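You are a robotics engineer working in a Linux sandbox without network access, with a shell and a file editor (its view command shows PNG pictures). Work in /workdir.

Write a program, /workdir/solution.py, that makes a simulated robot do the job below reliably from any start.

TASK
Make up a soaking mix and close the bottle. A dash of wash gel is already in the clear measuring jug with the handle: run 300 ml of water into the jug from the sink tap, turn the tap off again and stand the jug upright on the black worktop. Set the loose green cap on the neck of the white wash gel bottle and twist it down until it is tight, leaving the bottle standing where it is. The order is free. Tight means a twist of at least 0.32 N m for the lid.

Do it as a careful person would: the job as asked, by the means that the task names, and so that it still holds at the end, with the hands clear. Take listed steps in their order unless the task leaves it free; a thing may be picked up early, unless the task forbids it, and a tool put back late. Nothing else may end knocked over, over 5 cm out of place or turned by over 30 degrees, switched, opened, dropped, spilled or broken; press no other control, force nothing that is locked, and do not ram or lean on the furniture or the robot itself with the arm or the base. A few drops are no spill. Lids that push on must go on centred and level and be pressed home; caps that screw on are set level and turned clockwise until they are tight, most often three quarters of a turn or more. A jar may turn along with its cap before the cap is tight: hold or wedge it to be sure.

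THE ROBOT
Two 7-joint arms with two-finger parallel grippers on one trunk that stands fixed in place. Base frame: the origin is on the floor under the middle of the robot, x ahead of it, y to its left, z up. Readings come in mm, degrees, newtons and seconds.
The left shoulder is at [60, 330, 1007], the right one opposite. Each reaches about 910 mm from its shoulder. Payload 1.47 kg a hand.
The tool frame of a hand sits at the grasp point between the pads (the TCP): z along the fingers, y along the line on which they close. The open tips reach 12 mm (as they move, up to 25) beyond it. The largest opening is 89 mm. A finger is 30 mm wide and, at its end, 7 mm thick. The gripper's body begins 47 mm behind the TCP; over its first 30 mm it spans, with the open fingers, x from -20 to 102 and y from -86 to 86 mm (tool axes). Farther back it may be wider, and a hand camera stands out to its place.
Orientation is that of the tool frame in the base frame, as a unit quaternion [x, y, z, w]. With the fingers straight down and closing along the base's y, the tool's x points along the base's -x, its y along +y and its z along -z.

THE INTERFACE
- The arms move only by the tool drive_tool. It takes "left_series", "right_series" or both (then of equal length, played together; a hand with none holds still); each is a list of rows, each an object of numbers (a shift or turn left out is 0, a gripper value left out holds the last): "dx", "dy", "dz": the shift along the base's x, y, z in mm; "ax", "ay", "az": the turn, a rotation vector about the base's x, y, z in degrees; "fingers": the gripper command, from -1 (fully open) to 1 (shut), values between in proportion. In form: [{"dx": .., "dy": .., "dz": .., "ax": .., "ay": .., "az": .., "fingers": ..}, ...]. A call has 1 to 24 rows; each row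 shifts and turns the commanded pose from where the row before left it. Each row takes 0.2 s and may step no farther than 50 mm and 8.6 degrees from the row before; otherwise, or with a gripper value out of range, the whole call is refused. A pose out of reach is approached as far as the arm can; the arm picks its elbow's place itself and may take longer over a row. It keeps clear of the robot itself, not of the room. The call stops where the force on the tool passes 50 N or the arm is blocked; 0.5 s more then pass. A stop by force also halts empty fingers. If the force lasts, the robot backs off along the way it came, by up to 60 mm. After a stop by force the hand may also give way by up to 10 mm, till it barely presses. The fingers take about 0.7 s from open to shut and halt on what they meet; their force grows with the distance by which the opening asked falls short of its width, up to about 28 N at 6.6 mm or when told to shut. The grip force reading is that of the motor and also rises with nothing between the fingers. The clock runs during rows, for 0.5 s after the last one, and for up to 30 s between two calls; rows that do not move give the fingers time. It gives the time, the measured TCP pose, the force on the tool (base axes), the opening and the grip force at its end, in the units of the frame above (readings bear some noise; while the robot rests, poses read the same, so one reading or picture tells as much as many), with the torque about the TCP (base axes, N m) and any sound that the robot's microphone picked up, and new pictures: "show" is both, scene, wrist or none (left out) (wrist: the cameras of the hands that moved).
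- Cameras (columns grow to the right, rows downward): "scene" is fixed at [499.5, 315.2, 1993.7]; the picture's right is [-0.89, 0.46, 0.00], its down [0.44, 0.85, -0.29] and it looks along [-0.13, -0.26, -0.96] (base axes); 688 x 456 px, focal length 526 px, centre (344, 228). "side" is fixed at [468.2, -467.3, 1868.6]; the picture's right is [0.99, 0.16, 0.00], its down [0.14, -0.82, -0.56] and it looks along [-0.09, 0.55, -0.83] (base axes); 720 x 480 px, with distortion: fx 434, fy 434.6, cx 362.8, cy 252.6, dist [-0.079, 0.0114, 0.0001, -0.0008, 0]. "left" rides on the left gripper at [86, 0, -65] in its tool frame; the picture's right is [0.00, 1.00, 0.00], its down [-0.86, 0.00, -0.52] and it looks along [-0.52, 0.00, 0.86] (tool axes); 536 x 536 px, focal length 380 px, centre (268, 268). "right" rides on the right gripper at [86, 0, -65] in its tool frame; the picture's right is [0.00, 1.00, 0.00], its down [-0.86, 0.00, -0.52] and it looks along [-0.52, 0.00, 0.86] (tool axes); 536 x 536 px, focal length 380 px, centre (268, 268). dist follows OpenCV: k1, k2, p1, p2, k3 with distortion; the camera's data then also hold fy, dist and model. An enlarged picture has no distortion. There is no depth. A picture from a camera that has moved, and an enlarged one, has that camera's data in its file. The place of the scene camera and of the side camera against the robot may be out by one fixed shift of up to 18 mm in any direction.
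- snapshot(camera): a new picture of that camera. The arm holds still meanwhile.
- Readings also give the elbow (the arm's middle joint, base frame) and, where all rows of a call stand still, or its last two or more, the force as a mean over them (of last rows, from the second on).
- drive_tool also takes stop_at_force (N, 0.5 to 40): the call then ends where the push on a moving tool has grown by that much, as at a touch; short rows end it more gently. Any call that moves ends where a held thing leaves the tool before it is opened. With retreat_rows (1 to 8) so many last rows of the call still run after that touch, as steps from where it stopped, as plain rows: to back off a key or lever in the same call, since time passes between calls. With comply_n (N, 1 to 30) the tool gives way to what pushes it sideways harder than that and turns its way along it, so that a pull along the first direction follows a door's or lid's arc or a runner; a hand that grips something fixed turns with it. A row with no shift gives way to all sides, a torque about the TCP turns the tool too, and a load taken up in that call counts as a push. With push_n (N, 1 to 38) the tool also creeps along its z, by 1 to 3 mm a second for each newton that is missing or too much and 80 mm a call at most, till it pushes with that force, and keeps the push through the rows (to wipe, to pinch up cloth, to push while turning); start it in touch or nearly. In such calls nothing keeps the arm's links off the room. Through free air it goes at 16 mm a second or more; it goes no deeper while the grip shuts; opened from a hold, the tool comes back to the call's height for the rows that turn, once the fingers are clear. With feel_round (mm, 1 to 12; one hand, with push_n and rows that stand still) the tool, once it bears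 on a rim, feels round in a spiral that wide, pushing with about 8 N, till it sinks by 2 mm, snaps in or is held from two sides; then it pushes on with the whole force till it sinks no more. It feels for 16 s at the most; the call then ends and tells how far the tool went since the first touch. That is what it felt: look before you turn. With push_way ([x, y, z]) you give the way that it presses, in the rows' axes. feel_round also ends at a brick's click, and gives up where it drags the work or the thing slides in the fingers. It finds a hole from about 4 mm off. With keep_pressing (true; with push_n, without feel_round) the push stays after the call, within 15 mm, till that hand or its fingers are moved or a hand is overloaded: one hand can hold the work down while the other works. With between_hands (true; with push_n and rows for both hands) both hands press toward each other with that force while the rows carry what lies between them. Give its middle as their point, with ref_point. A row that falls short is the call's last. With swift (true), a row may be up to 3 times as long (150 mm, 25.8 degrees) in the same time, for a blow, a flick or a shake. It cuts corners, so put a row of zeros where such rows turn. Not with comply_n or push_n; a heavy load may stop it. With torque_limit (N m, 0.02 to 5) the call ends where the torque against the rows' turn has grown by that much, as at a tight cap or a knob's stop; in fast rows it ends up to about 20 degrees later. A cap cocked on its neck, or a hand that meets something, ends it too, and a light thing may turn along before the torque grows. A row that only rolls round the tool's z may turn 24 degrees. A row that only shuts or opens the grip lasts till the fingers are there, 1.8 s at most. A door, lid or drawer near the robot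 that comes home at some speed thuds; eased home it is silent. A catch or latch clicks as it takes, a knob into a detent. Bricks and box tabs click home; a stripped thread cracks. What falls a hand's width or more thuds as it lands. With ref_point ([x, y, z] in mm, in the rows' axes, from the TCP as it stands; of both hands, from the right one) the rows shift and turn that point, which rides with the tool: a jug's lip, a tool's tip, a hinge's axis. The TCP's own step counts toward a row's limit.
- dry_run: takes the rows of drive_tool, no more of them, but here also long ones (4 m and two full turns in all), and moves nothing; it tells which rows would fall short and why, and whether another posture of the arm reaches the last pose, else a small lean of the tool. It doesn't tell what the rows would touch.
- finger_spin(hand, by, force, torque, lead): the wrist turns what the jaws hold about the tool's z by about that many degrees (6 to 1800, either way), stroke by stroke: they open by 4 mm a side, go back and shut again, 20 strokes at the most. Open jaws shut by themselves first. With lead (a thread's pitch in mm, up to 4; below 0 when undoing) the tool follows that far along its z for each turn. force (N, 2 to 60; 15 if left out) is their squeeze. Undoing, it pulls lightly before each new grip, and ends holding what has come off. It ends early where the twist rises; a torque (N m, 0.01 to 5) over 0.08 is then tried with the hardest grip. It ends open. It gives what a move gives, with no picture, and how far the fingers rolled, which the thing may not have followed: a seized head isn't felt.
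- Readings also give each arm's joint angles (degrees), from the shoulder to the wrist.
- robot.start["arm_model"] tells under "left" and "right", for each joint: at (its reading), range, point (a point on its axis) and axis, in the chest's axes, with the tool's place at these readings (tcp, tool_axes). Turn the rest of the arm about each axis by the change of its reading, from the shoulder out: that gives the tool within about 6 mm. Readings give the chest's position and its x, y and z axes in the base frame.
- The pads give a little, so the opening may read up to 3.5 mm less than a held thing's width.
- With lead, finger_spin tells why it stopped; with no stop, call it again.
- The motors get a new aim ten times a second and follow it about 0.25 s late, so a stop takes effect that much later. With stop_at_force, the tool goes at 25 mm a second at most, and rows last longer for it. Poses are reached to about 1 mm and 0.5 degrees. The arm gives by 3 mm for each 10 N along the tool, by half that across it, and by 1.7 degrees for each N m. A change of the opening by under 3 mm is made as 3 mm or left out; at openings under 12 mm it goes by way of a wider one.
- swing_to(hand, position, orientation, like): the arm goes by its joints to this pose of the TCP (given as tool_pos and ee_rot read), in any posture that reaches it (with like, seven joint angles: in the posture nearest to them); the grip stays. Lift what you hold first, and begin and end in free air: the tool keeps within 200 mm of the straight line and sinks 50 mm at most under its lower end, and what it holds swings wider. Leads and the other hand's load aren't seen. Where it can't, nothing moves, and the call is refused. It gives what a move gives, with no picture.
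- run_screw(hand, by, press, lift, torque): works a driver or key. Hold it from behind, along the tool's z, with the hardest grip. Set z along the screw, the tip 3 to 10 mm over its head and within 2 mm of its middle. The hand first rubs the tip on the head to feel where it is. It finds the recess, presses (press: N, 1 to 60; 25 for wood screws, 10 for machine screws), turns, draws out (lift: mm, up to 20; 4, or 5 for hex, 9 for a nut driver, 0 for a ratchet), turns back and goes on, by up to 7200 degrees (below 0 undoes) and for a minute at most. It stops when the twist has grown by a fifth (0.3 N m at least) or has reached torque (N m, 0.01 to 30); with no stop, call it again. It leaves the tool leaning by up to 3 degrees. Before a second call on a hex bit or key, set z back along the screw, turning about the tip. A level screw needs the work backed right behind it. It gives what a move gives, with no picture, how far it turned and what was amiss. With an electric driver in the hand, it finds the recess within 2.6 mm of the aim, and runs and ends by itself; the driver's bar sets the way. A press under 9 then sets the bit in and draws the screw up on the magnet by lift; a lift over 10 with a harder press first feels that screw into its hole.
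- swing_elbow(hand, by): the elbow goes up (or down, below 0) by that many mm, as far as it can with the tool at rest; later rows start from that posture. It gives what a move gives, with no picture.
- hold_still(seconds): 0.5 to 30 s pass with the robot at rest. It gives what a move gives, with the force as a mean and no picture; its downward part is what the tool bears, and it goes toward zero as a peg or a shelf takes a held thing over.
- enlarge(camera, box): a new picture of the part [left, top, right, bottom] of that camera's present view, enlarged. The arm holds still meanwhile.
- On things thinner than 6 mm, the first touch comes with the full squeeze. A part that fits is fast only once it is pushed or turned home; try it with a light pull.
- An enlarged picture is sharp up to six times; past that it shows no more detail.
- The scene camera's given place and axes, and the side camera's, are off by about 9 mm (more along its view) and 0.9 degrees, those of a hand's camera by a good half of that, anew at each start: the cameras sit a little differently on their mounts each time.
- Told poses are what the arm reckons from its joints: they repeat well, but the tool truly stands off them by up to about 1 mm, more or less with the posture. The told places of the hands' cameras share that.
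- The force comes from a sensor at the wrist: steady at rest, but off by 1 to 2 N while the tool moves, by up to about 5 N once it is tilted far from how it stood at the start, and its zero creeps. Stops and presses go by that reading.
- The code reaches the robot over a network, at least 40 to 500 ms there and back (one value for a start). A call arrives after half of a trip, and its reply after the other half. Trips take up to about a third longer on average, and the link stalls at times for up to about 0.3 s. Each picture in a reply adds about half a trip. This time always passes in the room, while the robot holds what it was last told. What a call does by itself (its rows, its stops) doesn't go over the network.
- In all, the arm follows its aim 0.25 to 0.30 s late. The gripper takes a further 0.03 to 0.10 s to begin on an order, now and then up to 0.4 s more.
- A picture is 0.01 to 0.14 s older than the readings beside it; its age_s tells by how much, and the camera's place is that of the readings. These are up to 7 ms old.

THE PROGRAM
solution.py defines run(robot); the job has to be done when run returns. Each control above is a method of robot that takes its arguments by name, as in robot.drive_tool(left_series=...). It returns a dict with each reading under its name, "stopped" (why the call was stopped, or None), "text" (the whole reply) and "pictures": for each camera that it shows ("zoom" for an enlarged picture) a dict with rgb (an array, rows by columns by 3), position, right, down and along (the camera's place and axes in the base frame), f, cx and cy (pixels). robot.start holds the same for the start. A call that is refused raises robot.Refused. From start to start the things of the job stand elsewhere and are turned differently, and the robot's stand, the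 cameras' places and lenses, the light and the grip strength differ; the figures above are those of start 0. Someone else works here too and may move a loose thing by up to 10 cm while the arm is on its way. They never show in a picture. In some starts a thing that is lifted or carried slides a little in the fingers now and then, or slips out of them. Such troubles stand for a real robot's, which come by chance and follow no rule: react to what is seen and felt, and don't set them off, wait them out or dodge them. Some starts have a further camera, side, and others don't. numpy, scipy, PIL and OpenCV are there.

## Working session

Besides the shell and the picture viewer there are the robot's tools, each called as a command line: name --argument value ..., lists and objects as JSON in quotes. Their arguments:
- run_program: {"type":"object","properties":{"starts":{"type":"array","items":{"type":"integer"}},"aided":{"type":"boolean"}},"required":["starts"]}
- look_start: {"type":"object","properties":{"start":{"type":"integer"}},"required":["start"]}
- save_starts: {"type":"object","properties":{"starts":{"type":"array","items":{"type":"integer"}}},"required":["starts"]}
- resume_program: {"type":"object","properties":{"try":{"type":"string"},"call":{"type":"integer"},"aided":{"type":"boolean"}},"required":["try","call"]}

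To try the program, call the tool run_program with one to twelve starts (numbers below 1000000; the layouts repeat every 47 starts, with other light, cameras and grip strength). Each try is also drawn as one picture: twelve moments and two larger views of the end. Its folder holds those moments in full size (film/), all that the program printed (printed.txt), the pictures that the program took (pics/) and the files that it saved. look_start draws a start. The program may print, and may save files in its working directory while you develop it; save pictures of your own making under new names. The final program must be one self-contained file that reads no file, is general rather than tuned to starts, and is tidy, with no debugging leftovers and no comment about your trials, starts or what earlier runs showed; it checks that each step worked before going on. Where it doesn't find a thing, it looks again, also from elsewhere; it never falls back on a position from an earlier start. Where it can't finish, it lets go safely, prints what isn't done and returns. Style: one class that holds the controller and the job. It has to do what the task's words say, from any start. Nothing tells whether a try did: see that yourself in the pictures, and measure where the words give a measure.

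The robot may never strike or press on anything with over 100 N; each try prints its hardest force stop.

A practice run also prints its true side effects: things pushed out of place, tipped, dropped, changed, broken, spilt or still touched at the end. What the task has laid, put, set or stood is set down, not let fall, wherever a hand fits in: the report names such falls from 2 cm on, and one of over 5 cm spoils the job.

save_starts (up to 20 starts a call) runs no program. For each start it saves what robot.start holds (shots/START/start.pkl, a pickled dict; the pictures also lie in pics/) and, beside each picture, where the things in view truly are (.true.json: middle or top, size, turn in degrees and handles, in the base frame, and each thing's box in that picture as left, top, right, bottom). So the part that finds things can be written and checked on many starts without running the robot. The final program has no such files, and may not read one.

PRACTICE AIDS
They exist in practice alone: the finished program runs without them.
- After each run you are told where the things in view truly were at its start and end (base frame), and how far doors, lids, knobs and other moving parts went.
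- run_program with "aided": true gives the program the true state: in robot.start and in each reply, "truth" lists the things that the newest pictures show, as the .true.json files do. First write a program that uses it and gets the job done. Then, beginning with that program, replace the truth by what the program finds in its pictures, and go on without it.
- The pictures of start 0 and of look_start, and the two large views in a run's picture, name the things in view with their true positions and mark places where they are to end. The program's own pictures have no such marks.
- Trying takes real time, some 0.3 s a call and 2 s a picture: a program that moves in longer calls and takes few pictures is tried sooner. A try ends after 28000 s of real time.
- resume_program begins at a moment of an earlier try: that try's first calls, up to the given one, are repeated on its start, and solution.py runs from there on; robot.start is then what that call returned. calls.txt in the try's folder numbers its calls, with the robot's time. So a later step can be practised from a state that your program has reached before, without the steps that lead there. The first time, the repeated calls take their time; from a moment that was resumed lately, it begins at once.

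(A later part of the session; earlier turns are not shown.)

```bash
cd /workdir && cat src/e_jug.py
```

```text
    # ---- The water

    def at_sink(self, point):
        return placed(point, self.places[TAP])

    def rim_grip(self, side, facing, tilt):
        """The pose that pinches the jug's rim at the azimuth `side`, square to its sloping wall."""
        rim = placed((0, 0, JUG_TOP - 10), self.places[JUG]) + heading(side) * (JUG_RADIUS - 3)
        return rim - heading(facing) * 2, turn(heading(side + 90) * JUG_TAPER) @ leaning(facing, tilt)

    def under_spout(self, place, grip, side, facing, twist):
        """The poses that hold the jug, turned by `twist`, in front of the spout and under it."""
        goal = np.r_[self.at_sink(SPOUT)[:2], 25] - 14 * heading(facing + twist) + 5 * heading(side + twist)
        under = self.carried(place, grip, goal, twist)
        return shifted(under, -110 * heading(facing + twist)), under

    def plan_jug(self):
        """Side, facing and tilt of a grip on the jug, and the turn with which it can be held under the spout."""
        place, fingers, grips = self.places[JUG], hand_balls(33), []
        to_spout = azimuth(self.at_sink(SPOUT) - self.shoulder(LEFT))
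        for facing, way, tilt in itertools.product(to_spout + np.arange(-180, 180, 12), (-90, 90), (40, 50)):
            room = self.clearance(LEFT, self.body(LEFT, self.rim_grip(facing + way, facing, tilt), None, fingers), [JUG])
            if room > 10:
                cost = abs(facing - to_spout) / 10 + (way > 0) * 8 + (tilt - 40) / 2 - min(room, 30)
                grips.append((cost, facing + way, facing, tilt))
        for _, side, facing, tilt in sorted(grips):
            grip = self.rim_grip(side, facing, tilt)
            _, above = self.route(LEFT, self.posture(LEFT), shifted(grip, 65 * UP), fingers)
            lifted = self.straight(LEFT, self.straight(LEFT, above, grip, fingers, [JUG]),
                                   shifted(grip, 25 * UP), fingers, [JUG])
            loaded = np.r_[hand_balls(9), jug_balls(place, grip)]
            for twist in to_spout - facing + np.array([0, -15, 15, -30]):
                before, under = self.under_spout(place, grip, side, facing, twist)
                del self.places[JUG]
                there = self.straight(LEFT, self.route(LEFT, lifted, before, loaded)[1], under, loaded)
                self.places[JUG] = place
                if there:
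                    return side, facing, tilt, twist
        raise RuntimeError("no grip on the jug takes it to the spout")

    def lever_grip(self):
        """The pose of the right hand with one finger above the shut lever and one below it."""
        return self.at_sink(LEVER_GRIP), turn(UP * self.places[TAP][2]) @ LEVER_GRIP_AXES

    def lift_lever(self, angle):
        return self.swivel(RIGHT, self.at_sink(LEVER_PIVOT), heading(self.places[TAP][2] + 90) * angle, 5.0)

    def weigh(self, empty, seconds=0.5):
        """Takes the amount of water from the weight that the left hand bears."""
        force = self.force(LEFT, seconds)
        if self.gap(LEFT) < 2:
            raise RuntimeError("the jug has slipped from the fingers")
        self.water = (empty - force) / WATER_WEIGHT
        return self.state["time"], self.water

    def pour(self, empty):
        """Opens the tap to a gentle flow while water is missing, and shuts it just in time."""
        wanted, lift, flow, weighed = np.clip((WATER - self.water) / 6, 2, 12), 0.0, 0.0, []
        try:
            while lift or self.water < WATER - WATER_TOLERANCE:
                if not lift or len(weighed) > 2 and flow < 0.6 * wanted and WATER - self.water > 4 * wanted:
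                    change = (wanted - max(flow, 0)) / 2.5 + (0 if lift else 3.5)
                    lift, weighed = lift + change, []
                    if self.lift_lever(change) or lift > 22:
                        raise RuntimeError("no water gets into the jug")
                weighed.append(self.weigh(empty))
                if len(weighed) > 1:
                    flow = np.polyfit(*np.transpose(weighed[-8:]), 1)[0]
                    cycle = weighed[-1][0] - weighed[-2][0]
                    left = (WATER - self.water) / max(flow, 0.3) - cycle - 0.4
                    if left < cycle + 0.3 or len(weighed) > 100:
                        time.sleep(np.clip(left, 0, 3))
                        return
        finally:
            self.lift_lever(-lift - 4)

    def run_water(self):
        """Works the tap till the jug in the left hand has gained the water's weight and gains no more."""
        empty = self.force(LEFT, 2.0) + self.water * WATER_WEIGHT
        for _ in range(4):
            self.grasp(RIGHT, "lever", 24, 46)
            self.pour(empty)
            self.withdraw(RIGHT)
            (_, earlier), (_, later) = self.weigh(empty, 1.5), self.weigh(empty, 2.0)
            self.tap_is_shut = later - earlier < 4
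            if self.tap_is_shut and self.water > WATER - WATER_TOLERANCE:
                return
            self.reach_for(RIGHT, self.lever_grip(), "lever")
        raise RuntimeError("the tap does not give the amount")

    def fill_jug(self):
        """Holds the jug under the spout with the left hand while the right one works the tap, then stands it down."""
        if self.held:
            self.set_down()
        self.survey(JUG)
        if self.tap_is_shut and self.water > WATER - WATER_TOLERANCE:
            return
        self.set_fingers(RIGHT, 62)
        self.travel(RIGHT, backed(self.lever_grip(), 70))
        self.reach_for(RIGHT, self.lever_grip(), "lever")
        side, facing, tilt, twist = self.plan_jug()
        self.set_fingers(LEFT, 33)
        self.travel(LEFT, shifted(self.rim_grip(side, facing, tilt), 65 * UP))
        self.confirm(JUG)
        self.take_up(JUG, self.rim_grip(side, facing, tilt), 3, 16)
        before, under = self.under_spout(*self.held[1:], side, facing, twist)
        self.move(LEFT, shifted(self.pose(LEFT), 25 * UP))
        self.check_jug_held()
        self.travel(LEFT, before)
        self.check_jug_held()
        try:
            self.move(LEFT, under)
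            self.run_water()
        finally:
            self.withdraw(RIGHT)
            self.move(LEFT, before)
        self.set_down()
        self.confirm(JUG)

    def check_jug_held(self):
        if self.jug_slide() > 7:
            raise RuntimeError("the jug has moved in the fingers")
```

```bash
cd /workdir && cat src/f_cap.py src/z_run.py; cat dev/log.py dev/lg.sh dev/data.py /tmp/env.py
```

```text
    # ---- The cap

    @staticmethod
    def cap_grip(foot, facing, tilt):
        """The pose that holds a cap whose underside is centred at `foot`, the fingers ending just short of that."""
        axes, inset = leaning(facing, tilt), min(tilt / 3, 8.0)
        rise = 2.5 + (16 - inset) * np.sin(np.radians(tilt))
        return foot + rise * UP - axes @ (-inset, 0, tip_depth(2 * CAP_RADIUS)), axes

    def neck(self, depth=0.0):
        return placed((0, 0, NECK_TOP - depth), self.places[BOTTLE])

    def over_neck(self, facing, tilt):
        """The pose from which the left camera sees the bottle's neck past a held cap."""
        return self.cap_grip(self.neck() + 32 * UP - 50 * heading(facing), facing, tilt)

    def plan_strokes(self, posture, tilt):
        """The facing to start from, the tilt and the length of a turning stroke on the bottle's neck, or None."""
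        outward, fingers = azimuth(self.neck() - self.shoulder(LEFT)), hand_balls(52)
        for stroke, aside in itertools.product((100, 70, 45), (0, 40, -40, 80, -80)):
            facing = outward + aside + stroke / 2
            first, last = (self.cap_grip(self.neck(CAP_OVERLAP), f, tilt) for f in (facing, facing - stroke))
            there = self.route(LEFT, posture, self.over_neck(facing, tilt), fingers)[1]
            for pose in (shifted(first, 40 * UP), first, last, shifted(last, 40 * UP)):
                there = self.straight(LEFT, there, pose, fingers, [BOTTLE])
            if there:
                return facing, tilt, stroke
        return None

    def plan_cap(self):
        """The facing and tilt of a grip on the loose cap that also serves on the neck."""
        foot, fingers = placed((0, 0, WORKTOP), self.places[CAP]), hand_balls(58)
        outward = azimuth(foot - self.shoulder(LEFT))
        for least_room, tilt in itertools.product((20, 8), CAP_TILTS):
            if not self.plan_strokes(self.posture(LEFT), tilt):
                continue
            for facing in outward + np.array(sorted(range(-165, 181, 15), key=abs)):
                grip = self.cap_grip(foot, facing, tilt)
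                if self.clearance(LEFT, self.body(LEFT, grip, None, fingers), [CAP, WORKTOP]) < least_room:
                    continue
                above = self.route(LEFT, self.posture(LEFT), backed(grip, 60), fingers)[1]
                if self.straight(LEFT, above, grip, fingers, [CAP, WORKTOP]) and self.plan_strokes(above, tilt):
                    return facing, tilt
        raise RuntimeError("no grip on the cap takes it to the bottle")

    def take_cap(self):
        facing, tilt = self.plan_cap()
        self.set_fingers(LEFT, 58)
        self.travel(LEFT, backed(self.cap_grip(placed((0, 0, WORKTOP), self.places[CAP]), facing, tilt), 60))
        self.confirm(CAP)
        self.take_up(CAP, self.cap_grip(placed((0, 0, WORKTOP), self.places[CAP]), facing, tilt), *CAP_WIDTHS)
        self.move(LEFT, backed(self.pose(LEFT), 60))
        self.check_cap_held()

    def check_cap_held(self):
        if self.gap(LEFT) < 2:
            self.held = None
            raise RuntimeError("the cap has slipped from the fingers")

    def bottle_grip(self, facing, tilt, short):
        return self.neck(NECK_TOP - BOTTLE_SHOULDER + 18) - short * heading(facing), leaning(facing, tilt)

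    def hold_bottle(self):
        """Takes the standing bottle by its body with the right hand. Returns False if it is out of reach."""
        outward, fingers, grips = azimuth(self.neck() - self.shoulder(RIGHT)), hand_balls(OPEN), []
        for aside, tilt, short in itertools.product(range(-90, 91, 6), (90, 84), (3, 11)):
            grip = self.bottle_grip(outward + aside, tilt, short)
            bodies = [self.body(RIGHT, backed(grip, back), None, fingers) for back in (0, 35, 70)]
            room = self.clearance(RIGHT, np.concatenate(bodies), [BOTTLE])
            if room > 12 and np.linalg.norm(grip[0] - self.shoulder(RIGHT)) < 910:
                grips.append((abs(aside) / 10 + (90 - tilt + short) / 2 - min(room, 30), outward + aside, tilt, short))
        for _, *choice in sorted(grips)[:40]:
            grip = self.bottle_grip(*choice)
            there = self.route(RIGHT, self.posture(RIGHT), backed(grip, 70), fingers)[1]
            if self.straight(RIGHT, there, grip, fingers, [BOTTLE]):
                self.set_fingers(RIGHT, OPEN)
                self.travel(RIGHT, backed(grip, 70))
                self.confirm(BOTTLE)
                self.reach_for(RIGHT, self.bottle_grip(*choice), BOTTLE)
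                self.set_fingers(RIGHT, 72)
                self.grasp(RIGHT, BOTTLE, 2 * BOTTLE_RADIUS - 6, 2 * BOTTLE_RADIUS + 6)
                return True
        return False

    def set_cap_on(self, facing, tilt):
        """Lowers the held cap over the neck; where it meets the rim instead, it is aimed anew and a little aside."""
        sag = 0.0
        for aside in CAP_AIMS:
            self.check_cap_held()
            foot, axes = self.cap_in_hand(self.confirm(BOTTLE), sag), leaning(facing, tilt)
            on_rim = self.neck() + np.r_[aside, 0] - axes @ foot, axes
            self.follow(LEFT, glide(self.pose(LEFT), shifted(on_rim, 20 * UP), step=15.0)
                        + [shifted(on_rim, height * UP) for height in (13, 8, 5, 4, 4)], stop_at_force=4.0)
            self.settle(LEFT, shifted(on_rim, 4 * UP), 0.5)
            touched = self.move(LEFT, shifted(on_rim, -(CAP_OVERLAP + 4) * UP), 1.2, stop_at_force=2.5)
            sunk = on_rim[0][2] - self.pose(LEFT)[0][2]
            if touched and sunk > CAP_OVERLAP - 3:
                self.held, self.cap_is_on = None, True
                return
            sag -= sunk
            self.move(LEFT, shifted(on_rim, 22 * UP), 5.0)
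            self.move(LEFT, self.over_neck(facing, tilt))
        self.set_down()
        raise RuntimeError("the cap does not go over the neck")

    def grip_cap(self, facing, tilt):
        """Takes the fingers round the cap on the neck to this facing, and grips it."""
        self.ways_out[LEFT] = 52, 45 * UP
        self.set_fingers(LEFT, 52)
        self.swivel(LEFT, self.neck(), UP * wrap(facing - azimuth(self.pose(LEFT)[1][:, 0])), 8.0)
        self.settle(LEFT, self.cap_grip(self.neck(CAP_OVERLAP + 1), facing, tilt), 1.0)
        self.grasp(LEFT, CAP, *CAP_WIDTHS)

    def wrench(self):
        """The force on the left tool, and the torque that resists its clockwise turn about the bottle's axis."""
        force = self.reading(LEFT, "wrist_force")
        lever = (self.pose(LEFT)[0] - self.neck()) / 1000
        return force, (self.reading(LEFT, "wrist_torque") + np.cross(lever, force))[2]

    def twist(self):
        """The same torque at rest, rid of the noise that the force reading adds to it."""
        self.rest()
        force, torque = self.wrench()
        place, axes = self.pose(LEFT)
        lever = (place + axes @ SENSOR_PLACE - self.neck()) / 1000
        return torque + np.cross(lever, self.reading(LEFT, "mean force") - force)[2]

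    def run_cap_down(self, facing, tilt, stroke, push, limit):
        """Turns the cap clockwise under a push, stroke by stroke, till the torque stops it twice in one place."""
        turned, left, was_stopped = 0.0, 0.0, False
        while turned < 540:
            if left < 15:
                self.grip_cap(facing, tilt)
                left = stroke
            start = azimuth(self.pose(LEFT)[1][:, 0])
            self.drive(LEFT, [self.row(-UP * push * GIVE / 2)] * 2)
            stopped = self.swivel(LEFT, self.neck(), -UP * left, 4.5, torque_limit=limit)
            step = wrap(start - azimuth(self.pose(LEFT)[1][:, 0]))
            if stopped and was_stopped and step < 14:
                return
            if not stopped:
                self.drive(LEFT, [self.row(UP * push * GIVE)])
            turned, left, was_stopped = turned + step, left - step, stopped
        raise RuntimeError("the cap does not meet its seat")

    def tighten_gripped(self, facing, tilt):
        """Tightens the cap of the held bottle in small steps. Returns the twist that it took."""
        self.grip_cap(facing, tilt)
        slack = twist = self.twist()
        for _ in range(12):
            self.swivel(LEFT, self.neck(), -UP * 3.5, 4.0)
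            twist = self.twist()
            if twist - slack > 1.4 * TIGHT:
                break
        self.set_fingers(LEFT, 52)
        return twist - self.twist()

    def palm_pose(self, facing, tilt):
        axes = leaning(facing, tilt)
        return self.neck(NECK_TOP - CAPPED_TOP) - axes @ PALM_EDGE, axes

    def plan_palm(self):
        """The facing and tilt from which the open hand can turn with its palm's edge across the cap."""
        outward, fingers = azimuth(self.neck() - self.shoulder(LEFT)), hand_balls(OPEN)
        for tilt, aside in itertools.product((12, 22, 32), (20, 50, -10, 80, -40)):
            first, last = (self.palm_pose(outward + aside - turned, tilt) for turned in (0, 48))
            there = self.route(LEFT, self.posture(LEFT), shifted(first, 80 * UP), fingers)[1]
            for pose in (first, last, shifted(last, 80 * UP)):
                there = self.straight(LEFT, there, pose, fingers, [BOTTLE])
            if there:
                return outward + aside, tilt
        raise RuntimeError("the palm does not get onto the cap")

    def tighten_pressed(self):
        """Turns the cap with the palm, pressing straight down so that the worktop holds the bottle. Returns the twist."""
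        self.withdraw(LEFT)
        self.set_fingers(LEFT, OPEN)
        facing, tilt = self.plan_palm()
        self.travel(LEFT, shifted(self.palm_pose(facing, tilt), 80 * UP))
        self.confirm(BOTTLE)
        self.reach_for(LEFT, shifted(self.palm_pose(facing, tilt), 5 * UP), BOTTLE)
        bias, slack = self.wrench()[0], self.twist()
        depth, turned, twist = 0.0, 0.0, 0.0
        for _ in range(25):
            force = self.wrench()[0] - bias
            missing = PALM_PUSH - force[2]
            shift = np.r_[force[:2] * 0.2, -min(missing * GIVE * 0.9, 10)]
            angle = 6.0 if missing < 2.5 and np.hypot(*force[:2]) < 3 else 0.0
            centre = (self.pose(LEFT)[1] @ PALM_EDGE).tolist()
            if self.drive(LEFT, [self.row(shift / 3, -UP * angle / 3)] * 3, ref_point=centre):
                return twist
            depth, turned = depth - shift[2], turned + angle
            twist = max(twist, self.wrench()[1] - slack) if angle else twist
            if twist > 1.2 * TIGHT or turned >= 48:
                break
        self.drive(LEFT, [self.row(UP * depth / 4)] * 4)
        return twist

    def close_bottle(self):
        """Sets the cap on and screws it tight, with the bottle in the right hand where that reaches it."""
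        self.survey(BOTTLE, CAP)
        if not self.cap_is_on and not self.held:
            self.take_cap()
        tilts = [np.degrees(np.arccos(-self.held[2][1][2, 2]))] if self.held else CAP_TILTS
        strokes = next(filter(None, (self.plan_strokes(self.posture(LEFT), tilt) for tilt in tilts)), None)
        if strokes is None:
            if self.held:
                self.set_down()
            raise RuntimeError("the left hand does not reach the bottle's neck")
        facing, tilt, stroke = strokes
        if self.cap_is_on:
            self.set_fingers(LEFT, 52)
        self.travel(LEFT, self.over_neck(facing, tilt))
        self.confirm(BOTTLE)
        bottle_is_held = self.hold_bottle()
        if self.cap_is_on:
            self.confirm(BOTTLE)
            grip = self.cap_grip(self.neck(CAP_OVERLAP + 1), facing, tilt)
            self.move(LEFT, shifted(grip, 40 * UP))
            self.reach_for(LEFT, grip, CAP)
        else:
            self.set_cap_on(facing, tilt)
        if bottle_is_held:
            self.run_cap_down(facing, tilt, stroke, 4.0, 0.12)
            twist = self.tighten_gripped(facing, tilt)
        else:
            self.run_cap_down(facing, tilt, stroke, 15.0, 0.09)
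            twist = self.tighten_pressed()
        self.withdraw(LEFT)
        self.withdraw(RIGHT)
        self.confirm(BOTTLE)
        if twist < TIGHT:
            raise RuntimeError(f"the cap took a twist of only {twist:.2f} N m")
        self.tightness = twist

    # ---- The job

    def attempt(self, step, attempts=ATTEMPTS):
        """Runs a step till it works, freeing the hands after each failure. Returns whether it worked."""
        for _ in range(attempts):
            try:
                step()
                return True
            except (RuntimeError, self.robot.Refused) as trouble:
                print(f"{step.__name__}: {trouble}")
                self.withdraw(RIGHT)
                self.withdraw(LEFT)
        return False

    def clear_hands(self):
        if self.held:
            self.set_down()
        for hand in (RIGHT, LEFT):
            self.travel(hand, looking(*PARKING[hand]))

    def run(self):
        undone = ["the water", "the cap"]
        if self.attempt(self.find_sink):
            for part, step in zip(undone.copy(), (self.fill_jug, self.close_bottle)):
                if self.attempt(step):
                    undone.remove(part)
                self.attempt(self.clear_hands, 2)
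        print(f"Water in the jug: {self.water:.0f} ml. Twist on the cap: {self.tightness:.2f} N m.")
        if not self.tap_is_shut:
            undone.append("shutting the tap")
        if undone:
            print("Not done:", ", ".join(undone))


def run(robot):
    SoakingMix(robot).run()


import json
class Logged(SoakingMix):
    def __init__(s,robot):
        super().__init__(robot);s.log=open('log.txt','w');s.pics=[];s.truth=[]
    def say(s,*a):
        print(*a,file=s.log,flush=True)
    def drive(s,hand,rows,**o):
        r=super().drive(hand,rows,**o);st=s.state
        s.say(f"{st['time']:6.1f} {hand[0]} n={len(rows)}",{k:v for k,v in o.items() if k not in('ref_point','push_way')} or '',rows[0] if 'fingers' in rows[0] else '',st[hand+'_tool_pos'],'F',st[hand+'_wrist_force'],'T',st[hand+'_wrist_torque'],'g',st[hand+'_finger_gap'],st[hand+'_grasp_force'],'q',np.round(st[hand+'_joint angles']).astype(int).tolist(),st.get('sound') or '',('STOP '+r) if r else '')
        return r
    def settle(s,hand,pose,w):
        super().settle(hand,pose,w);s.say('   settled',np.round(s.pose(hand)[0]-pose[0],2))
    def twist(s):
        r=super().twist();s.say('   twist %.3f'%r,s.state['left_wrist_torque'],s.state['left_wrist_force'],s.state['left_mean force']);return r
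    def weigh(s,*a):
        r=super().weigh(*a);s.say('   weigh %.1f %.1f'%r,s.state.get('sound') or '');return r
    def picture(s,hand):
        s.rest();r=s.robot.snapshot(camera=hand);s.truth=r.get('truth') or []
        s.pics.append(dict(tag='',hand=hand,pos=s.state[hand+'_tool_pos'],rot=s.state[hand+'_ee_rot'],gap=s.gap(hand),truth=s.truth,time=s.state['time']))
        json.dump(s.pics,open('log.json','w'))
        s.say('   PIC',len(s.pics)-1,[(t['name'][:12],t['centre'],t.get('yaw',t.get('now')),t.get('tilt')) for t in s.truth if any(n in t['name'] for n in ('lid','bottle','jug','tap'))])
        return r['pictures'][hand],s.pose(hand)
_lg=[]
def _spy(f,n):
    def g(*a,**k):
        r=f(*a,**k)
        if n=='locate':
            if r[1]>0.35 or len(a)>2: _lg[0].say('     locate',a[1],np.round(r[0],1),'%.2f'%r[1])
        elif not _lg[1:]: _lg[0].say('     align',np.round(r[0][0]-a[2][0],1),'%.2f'%r[1])
        return r
    return g
_locate,_align=locate,align
def locate(*a):
    _lg.append(1)
    try: return _spy(_locate,'locate')(*a)
    finally: _lg.pop()
align=_spy(_align,'align')
for _n in 'find_sink survey plan_jug plan_cap plan_stand plan_palm hold_bottle run_water set_down set_cap_on run_cap_down tighten_gripped tighten_pressed take_cap jug_slide cap_in_hand fill_jug close_bottle clear_hands'.split():
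    def _w(f,n):
        def g(s,*a,**k):
            s.say('>>',n);t0=time.process_time()
            try: r=f(s,*a,**k)
            except Exception as e:
                s.say('!!',n,repr(e));raise
            s.say('<<',n,{k:np.round(v,1).tolist() for k,v in s.places.items()} if n in('survey','find_sink') else str(r).replace('\n','')[:90],'cpu %.1f'%(time.process_time()-t0),'water %.1f'%s.water);return r
        return g
    if hasattr(SoakingMix,_n): setattr(Logged,_n,_w(getattr(SoakingMix,_n),_n))
def run(robot):
    j=Logged(robot);_lg.append(j);j.run()
#!/bin/bash
# lg.sh run from-pattern nlines
awk -v p="$2" 'f||$0~p{f=1;print}' /workdir/runs/$1/log.txt | grep -v "${4:-^zzzz}" | sed -e 's/ q \[[^]]*\]//' -e "s/{'\([a-z]\)[a-z_]*': \(-\?[0-9]*\.[0-9]\{1,2\}\)[0-9]*}/\1\2/g" -e 's/, /,/g' -e 's/stopped in row//' -e 's/(left hand)://' -e 's/  */ /g' -e 's/np.float64//g' | cut -c1-170 | head -${3:-100}
import sys;sys.path.insert(0,'/workdir/dev')
from u import *
from scipy.spatial.transform import Rotation as Rot
def load(run):
    L=json.load(open(f'/workdir/runs/{run}/log.json'))
    files=[f for f in sorted(glob.glob(f'/workdir/runs/{run}/pics/*.png')) if '/000_' not in f and 'zoom' not in f and 'scene' not in f]
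    assert len(L)==len(files),(run,len(L),len(files))
    for l,f in zip(L,files):
        l['pic']=loadpic(f);l['file']=f;l['pose']=(np.array(l['pos']),Rot.from_quat(l['rot']).as_matrix())
        l['true']={t['name']:t for t in l.get('truth') or []}
    return L
RUNS=['013_start2','015_start0','015_start6']+[f'017_start{s}' for s in (18,6,3,1,12,11,8,14,7,16)]
import sys,pickle;sys.path.insert(0,'/workdir/dev')
from data import load,mont
import glob
exec(''.join(open(f).read() for f in sorted(glob.glob('/workdir/src/[a-z]_*.py'))))
class R: pass
def job(L):
    r=R();r.start=pickle.load(open('/workdir/shots/1/start.pkl','rb'));S=SoakingMix(r)
    left=[l for l in L if l['hand']=='left'][:5]
    S.calibrate('left',[(l['pic'],l['pose']) for l in left]);return S
def proj(v,P):
    c=(P-v['eye'])@v['axes'];return c[...,:2]/c[...,2:]*v['f']+(v['cx']-.5,v['cy']-.5)
def crop(v,centre,half=40,k=5,outl=()):
    u=np.rint(proj(v,np.array(centre,float))).astype(int)
    im=cv2.copyMakeBorder(v['rgb'][:,:,::-1].copy(),400,400,400,400,0)[u[1]-half+400:u[1]+half+400,u[0]-half+400:u[0]+half+400]
    im=cv2.resize(im,None,fx=k,fy=k,interpolation=cv2.INTER_CUBIC)
    for o,c in outl:
        for p in (proj(v,o[:,:3])-u+half+.5)*k: cv2.circle(im,tuple(np.rint(p).astype(int).tolist()),1,c,-1)
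    return im
```

View /workdir/start0/pics/000_scene.png

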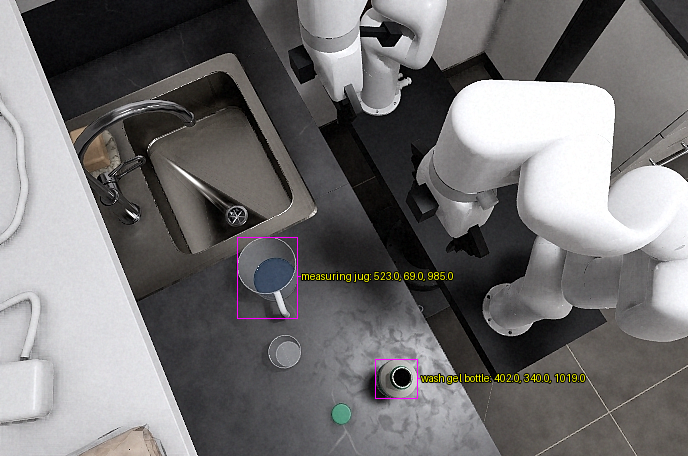

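```bash
cd /workdir && ls runs && ls runs/022_start6 && cat dev/ex3.py && cat dev/u.py && nproc
```

```text
002_start1
003_start1
004_start1
005_start1
006_start1
007_start1
008_start1
009_start1
010_start2
011_start0
011_start1
011_start11
011_start14
011_start17
011_start18
011_start3
011_start4
011_start6
011_start8
012_start2
013_start2
014_start2
015_start0
015_start11
015_start18
015_start6
016_start0
017_start1
017_start11
017_start12
017_start14
017_start16
017_start18
017_start3
017_start6
017_start7
017_start8
018_start1
019_start1
020_start18
021_start1
022_start0
022_start1
022_start18
022_start2
022_start3
022_start6
023_start18
023_start3
023_start53
024_start0
024_start18
024_start3
024_start47
024_start53
025_start0
025_start18
025_start2
025_start3
calls.txt
film
film.png
log.json
log.txt
pics
printed.txt
solution.py

def run(robot):
    s=Logged(robot);_lg.append(s)
    s.set_fingers(LEFT,OPEN);s.find_sink()
    s.survey(BOTTLE,CAP);s.take_cap()
    tilt=np.degrees(np.arccos(-s.held[2][1][2, 2]))
    facing,tilt,stroke=s.plan_strokes(s.posture(LEFT),tilt)
    s.travel(LEFT,s.over_neck(facing,tilt))
    s.say('MODE',facing,tilt)
    ahead,side=heading(facing),heading(facing+90)
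    for k,(a,b) in enumerate([(0,0),(2.5,0),(-2.5,0),(0,2.5),(0,-2.5),(2,2),(-2,-2),(0,3.5),(0,-3.5)]):
        if k%3==0:
            s.move(LEFT,s.over_neck(facing,tilt))
            foot,axes=s.cap_in_hand(s.confirm(BOTTLE),0),leaning(facing,tilt)
        on=s.neck()+a*ahead+b*side-axes@foot,axes
        level=shifted(on,2*ahead-2.8*UP)
        hooked=swivelled(level,s.neck()+(a+2-17)*ahead+b*side-2.8*UP,-side*13)
        behind=shifted(hooked,-10*ahead)
        s.move(LEFT,shifted(behind,8*UP))
        s.settle(LEFT,shifted(behind,8*UP),1.)
        poses=glide(shifted(behind,8*UP),behind,step=3.)+glide(behind,hooked,step=2.)+glide(hooked,level,swivel=3.)+[shifted(level,-UP)]+[shifted(on,-h*UP) for h in(5,6,7)]
        st=s.follow(LEFT,poses,stop_at_force=4.)
        s.say('RES',(a,b),np.round(s.pose(LEFT)[0]-on[0],1),s.state['left_wrist_force'],(st or '')[:20])
        s.move(LEFT,shifted(s.pose(LEFT),(on[0][2]-s.pose(LEFT)[0][2]+14)*UP),5.)
    s.move(LEFT,s.over_neck(facing,tilt));s.cap_in_hand(s.confirm(BOTTLE),0)
    s.set_down()
import pickle,json,glob,numpy as np,cv2,sys,os
def mont(ims,cols):
    h=max(i.shape[0] for i in ims);w=max(i.shape[1] for i in ims)
    rows=(len(ims)+cols-1)//cols
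    M=np.zeros((rows*h,cols*w,3),np.uint8)
    for k,i in enumerate(ims): M[k//cols*h:k//cols*h+i.shape[0],k%cols*w:k%cols*w+i.shape[1]]=i
    return M
def loadpic(png):
    d=json.load(open(png[:-4]+'.json'))
    p={k:(np.array(v) if isinstance(v,list) else v) for k,v in d.items()}
    p['rgb']=cv2.imread(png)[:,:,::-1].copy()
    return p
if __name__=='__main__':
    out=sys.argv[1];cols=int(sys.argv[2]);ims=[]
    for f in sys.argv[3:]:
        im=cv2.imread(f); cv2.putText(im,os.path.basename(f)[:-4],(5,18),0,0.6,(0,255,255),1); ims.append(im)
    cv2.imwrite(out,mont(ims,cols))
2
```

```bash
cd /workdir && cat runs/022_start6/printed.txt; dev/lg.sh 022_start6 '>> plan_jug' 200 'weigh\|settled' | cut -c1-200 | head -120
```

```text
g: the jug is no longer where it was seen
g: the cap has moved in the fingers
g: the cap took a twist of only 0.00 N m
g: the cap took a twist of only 0.00 N m
g: the cap took a twist of only 0.00 N m
g: the cap took a twist of only 0.00 N m
Water in the jug: 310 ml. Twist on the cap: 0.00 N m.
Not done: the cap
>> plan_jug
<< plan_jug ((-183.8217189552679),(-93.82171895526788),40,(48.0)) cpu 0.1 water 0.0
 49.4 l n=1 f0.25 [388.1,117.0,1317.3] F [-0.5,0.5,0.5] T [-0.04,-0.01,-0.02] g 33.1 0.0 
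 53.0 l n=11 [563.0,129.2,1105.5] F [0.9,-0.2,-1.1] T [-0.09,0.1,-0.09] g 33.1 0.1 
 PIC 8 [('measuring ju',[610.0,103.0,985.0],-96.0,0),('wash gel bot',[699.0,413.0,1019.0],37.0,0),('sink tap',[774.0,-233.0,997.0],-0.0,None),('lid',[570.0,400.0,928.0],-
 locate jug [611.7 124. 0. ] 0.79
 57.6 l n=14 s6.0 [562.6,129.7,1040.2] F [0.9,-0.2,-0.8] T [-0.04,0.09,-0.08] g 33.1 0.0 
 59.5 l n=1 f1.0 [562.7,129.8,1040.4] F [0.7,-0.2,1.2] T [-0.11,0.14,-0.09] g 8.8 23.7 
 60.5 l n=2 [562.6,129.3,1064.5] F [0.9,-0.2,-2.3] T [-0.05,0.16,-0.09] g 8.8 24.2 
>> jug_slide
 PIC 9 [('measuring ju',[609.0,103.0,1009.0],-97.0,0),('wash gel bot',[699.0,413.0,1019.0],37.0,0),('sink tap',[774.0,-233.0,997.0],-0.0,None),('lid',[570.0,400.0,928.0],
 align [-1. -0.7 0.1] 0.30
<< jug_slide 1.1900290375465035 cpu 0.0 water 0.0
 64.2 l n=9 [447.4,-145.4,1065.4] F [0.1,0.5,-1.4] T [-0.07,0.06,-0.03] g 7.9 24.1 
>> jug_slide
 PIC 10 [('measuring ju',[501.0,-131.0,1007.0],-46.0,3),('wash gel bot',[699.0,413.0,1019.0],37.0,0),('sink tap',[774.0,-233.0,997.0],-0.0,None)]
 align [ 0.2 -0.6 -1.2] 0.26
<< jug_slide 1.3760446839851252 cpu 0.1 water 0.0
 67.6 l n=8 [523.4,-223.8,1065.3] F [0.1,0.3,-1.0] T [-0.04,0.07,-0.03] g 7.9 23.8 
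>> run_water
 72.0 r n=1 f1.0 [721.4,-235.6,1007.5] F [-1.4,0.1,-0.1] T [-0.12,-0.06,-0.18] g 33.1 23.8 
 73.0 r n=2 [723.1,-235.5,1015.6] F [-5.5,-0.4,-1.3] T [-0.07,0.04,-0.09] g 32.4 21.9 
 77.0 r n=1 [723.8,-235.4,1018.1] F [-3.7,0.1,-1.6] T [-0.34,-0.03,-0.12] g 32.4 22.8 
 99.1 r n=3 [720.1,-234.9,1005.9] F [-5.8,1.0,4.5] T [-0.25,0.28,-0.16] g 33.1 23.8 
 100.6 r n=1 f-0.39 [720.1,-234.9,1005.9] F [-1.0,0.1,0.0] T [0.0,-0.06,-0.12] g 61.6 0.0 
 102.2 r n=5 [686.4,-290.5,1033.9] F [-1.4,-0.1,-0.3] T [0.04,-0.09,-0.15] g 61.6 0.0 
<< run_water None cpu 0.2 water 309.9
 109.2 l n=8 [445.8,-145.6,1067.1] F [0.0,0.2,-4.0] T [-0.11,0.19,-0.01] g 7.9 23.8 
>> set_down
>> plan_stand
<< plan_stand (array([451.08208357,543.93953889,389.08649569]),(array([ 474.45924704, 500.49113776, cpu 0.0 water 309.9
 113.7 l n=19 [475.0,500.8,1070.4] F [-1.2,0.3,-3.4] T [-0.3,-0.14,-0.11] g 7.6 23.6 
 117.2 l n=26 s3.0 [475.0,500.7,1053.4] F [-1.1,0.5,-1.4] T [-0.27,-0.08,-0.12] g 7.2 24.2 STOP 15 the force on the tool changed by as much as was asked; the commanded po
 118.2 l n=1 f0.32 [475.0,500.7,1053.5] F [-1.4,0.7,0.9] T [-0.13,-0.08,-0.13] g 30.1 0.1 
 119.9 l n=5 [474.5,500.7,1118.6] F [-1.2,0.8,0.6] T [-0.12,-0.09,-0.14] g 30.1 0.0 
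<< set_down None cpu 0.1 water 309.9
 PIC 11 [('measuring ju',[484.0,559.0,985.0],24.0,0),('wash gel bot',[699.0,413.0,1019.0],37.0,0),('sink tap',[774.0,-233.0,997.0],-0.0,None),('lid',[570.0,400.0,928.0],-
 locate jug [465.2 550.8 0. ] 0.78
!! fill_jug RuntimeError('the jug is no longer where it was seen')
>> fill_jug
>> survey
 123.3 l n=8 [385.3,382.2,1317.3] F [-0.6,0.8,0.6] T [-0.09,-0.03,-0.06] g 30.1 0.1 
 PIC 12 [('measuring ju',[484.0,559.0,985.0],24.0,0),('wash gel bot',[699.0,413.0,1019.0],37.0,0),('sink tap',[774.0,-233.0,997.0],-0.0,None),('lid',[570.0,400.0,928.0],-
 126.1 l n=5 [551.0,393.9,1286.8] F [-1.1,0.9,1.0] T [-0.1,-0.05,-0.08] g 30.1 0.1 
 PIC 13 [('measuring ju',[484.0,559.0,985.0],24.0,0),('wash gel bot',[699.0,413.0,1019.0],37.0,0),('sink tap',[774.0,-233.0,997.0],-0.0,None),('lid',[570.0,400.0,928.0],-
 129.6 l n=8 [552.8,136.4,1286.3] F [-0.7,0.7,0.4] T [-0.07,-0.07,-0.04] g 30.1 0.0 
 PIC 14 [('measuring ju',[484.0,559.0,985.0],24.0,0),('wash gel bot',[699.0,413.0,1019.0],37.0,0),('sink tap',[774.0,-233.0,997.0],-0.0,None),('lid',[570.0,400.0,928.0],-
 132.3 l n=5 [388.0,117.5,1316.9] F [-0.3,0.4,0.0] T [-0.06,-0.03,-0.03] g 30.1 0.0 
 PIC 15 [('measuring ju',[484.0,559.0,985.0],24.0,0),('wash gel bot',[699.0,413.0,1019.0],37.0,0),('sink tap',[774.0,-233.0,997.0],-0.0,None)]
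 locate jug [464.7 550.4 0. ] 0.89
 locate cup [749.8 216.3 0. ] 0.41
 locate cap [570.8 400.1 0. ] 0.98
 locate bottle [289.5 449.5 0. ] 0.41
 locate jug [465.8 550.2 0. ] 0.59
 locate cup [749.9 215.4 0. ] 0.77
 locate cap [570.7 399.3 0. ] 0.94
 locate bottle [699. 412.4 0. ] 0.86
 locate capped bottle [696.4 411.9 0. ] 0.37
 locate cup [749.9 215.6 0. ] 0.78
 locate cap [570.5 399.3 0. ] 0.61
 locate bottle [447.4 69.4 0. ] 0.56
 locate cup [750.4 216.1 0. ] 0.67
 locate bottle [331.5 234.3 0. ] 0.43
<< survey {'tap': [790.3,-176.4,-0.1],'jug': [464.7,550.4,314.0],'cup': [749.9,215.6,0.0],'bottle': [699.0,412.4,0.0],'cap': [570.8,400.1,0.0]} cpu 0.6 water 309.9
<< fill_jug None cpu 0.6 water 309.9
>> clear_hands
 136.6 r n=10 [546.4,-376.9,1313.9] F [-0.6,0.2,-0.3] T [0.0,-0.07,-0.04] g 61.6 0.0 
 138.8 l n=8 [384.8,383.6,1317.2] F [-0.7,0.5,0.6] T [-0.05,-0.03,-0.03] g 30.1 0.0 
<< clear_hands None cpu 0.0 water 309.9
>> close_bottle
>> survey
 139.7 l n=1 [387.0,381.0,1318.0] F [-0.9,0.6,0.6] T [-0.07,-0.05,-0.06] g 30.1 0.0 
 PIC 16 [('measuring ju',[484.0,559.0,985.0],24.0,0),('wash gel bot',[699.0,413.0,1019.0],37.0,0),('sink tap',[774.0,-233.0,997.0],-0.0,None),('lid',[570.0,400.0,928.0],-
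 143.3 l n=5 [550.3,391.9,1286.0] F [-1.1,0.6,0.7] T [-0.07,-0.06,-0.06] g 30.1 0.1 
 PIC 17 [('measuring ju',[484.0,559.0,985.0],24.0,0),('wash gel bot',[699.0,413.0,1019.0],37.0,0),('lid',[570.0,400.0,928.0],-90.0,0),('sink tap',[774.0,-233.0,997.0],-0.
 146.9 l n=8 [552.8,137.2,1285.8] F [-0.6,0.5,0.2] T [-0.04,-0.04,-0.02] g 30.1 0.0 
 PIC 18 [('measuring ju',[484.0,559.0,985.0],24.0,0),('wash gel bot',[699.0,413.0,1019.0],37.0,0),('sink tap',[774.0,-233.0,997.0],-0.0,None),('lid',[570.0,400.0,928.0],-
 150.6 l n=5 [389.5,117.1,1317.3] F [-0.7,0.5,0.2] T [-0.06,-0.06,-0.02] g 30.1 0.0 
 PIC 19 [('measuring ju',[484.0,559.0,985.0],24.0,0),('wash gel bot',[699.0,413.0,1019.0],37.0,0),('sink tap',[774.0,-233.0,997.0],-0.0,None)]
 locate jug [465.6 550.2 0. ] 0.89
 locate cup [750.8 215.2 0. ] 0.40
 locate cap [572. 399.8 0. ] 0.98
 locate bottle [280.5 497.1 0. ] 0.44
 locate jug [465.3 550.7 0. ] 0.59
 locate cup [750.3 216.4 0. ] 0.76
 locate cap [570.6 400. 0. ] 0.94
 locate bottle [698.9 413.1 0. ] 0.91
 locate capped bottle [696.2 412.6 0. ] 0.37
 locate cup [750.8 215.6 0. ] 0.78
 locate cap [571.2 398.7 0. ] 0.61
 locate bottle [468.5 99. 0. ] 0.38
 locate cup [750.1 216.7 0. ] 0.68
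 locate bottle [333.8 234.8 0. ] 0.39
<< survey {'tap': [790.3,-176.4,-0.1],'jug': [465.6,550.2,314.0],'cup': [750.8,215.6,0.0],'bottle': [698.9,413.1,0.0],'cap': [572.0,399.8,0.0]} cpu 0.6 water 309.9
>> take_cap
>> plan_cap
<< plan_cap ((37.7692216549308),15) cpu 3.1 water 309.9
 156.6 l n=1 f-0.30 [389.5,117.1,1317.4] F [-0.7,0.7,0.2] T [-0.07,-0.06,-0.03] g 58.0 0.0 
 160.6 l n=13 [558.2,389.6,1007.7] F [-0.7,0.5,0.3] T [-0.08,-0.1,-0.03] g 58.0 0.0 
 PIC 20 [('measuring ju',[484.0,559.0,985.0],24.0,0),('wash gel bot',[699.0,413.0,1019.0],37.0,0),('lid',[570.0,400.0,928.0],-90.0,0),('sink tap',[774.0,-233.0,997.0],-0.
 locate cap [570.5 400.2 0. ] 0.64
 164.9 l n=12 s6.0 [568.4,399.3,950.0] F [-0.5,0.4,0.3] T [-0.05,-0.07,-0.02] g 58.0 0.0 
 166.5 l n=1 [569.5,399.2,950.0] F [-0.6,0.4,0.2] T [-0.06,-0.07,-0.03] g 58.0 0.0 
 168.3 l n=1 f1.0 [569.5,399.7,950.3] F [-0.5,0.4,0.4] T [-0.07,-0.07,-0.02] g 37.3 24.0 
 169.8 l n=4 [556.7,389.9,1008.5] F [-0.4,0.6,0.1] T [-0.08,-0.05,-0.03] g 37.3 23.9 
<< take_cap None cpu 3.2 water 309.9
 173.4 l n=10 [655.2,388.1,1179.3] F [-0.6,0.5,0.2] T [-0.07,-0.07,-0.02] g 37.3 22.9 
 PIC 21 [('measuring ju',[484.0,559.0,985.0],24.0,0),('wash gel bot',[699.0,413.0,1019.0],37.0,0),('lid',[654.0,388.0,1162.0],-98.0,5),('sink tap',[774.0,-233.0,997.0],-0
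 locate bottle [699. 413. 0.] 0.82
>> hold_bottle
<< hold_bottle False cpu 0.1 water 309.9
>> set_cap_on
 PIC 22 [('measuring ju',[484.0,559.0,985.0],24.0,0),('wash gel bot',[699.0,413.0,1019.0],37.0,0),('lid',[654.0,388.0,1162.0],-98.0,5),('sink tap',[774.0,-233.0,997.0],-0
 locate bottle [698.9 412.9 0. ] 0.84
>> cap_in_hand
 align [-3.9 -2.1 0.3] 0.71
<< cap_in_hand [-1.09454368e+01 1.57039961e-02 2.81283526e+01] cpu 0.0 water 309.9
 179.8 l n=9 s4.0 [702.0,414.5,1152.0] F [-0.7,0.4,0.4] T [-0.06,-0.09,-0.02] g 37.3 23.3 
 182.7 l n=15 s2.5 [701.7,414.5,1142.4] F [-0.6,0.5,0.6] T [-0.07,-0.07,-0.03] g 37.3 23.1 STOP 11 the force on the tool changed by as much as was asked; the commanded po
 184.5 l n=6 [701.6,414.6,1169.6] F [-0.5,0.5,-0.1] T [-0.09,-0.08,-0.03] g 37.3 23.7 
```

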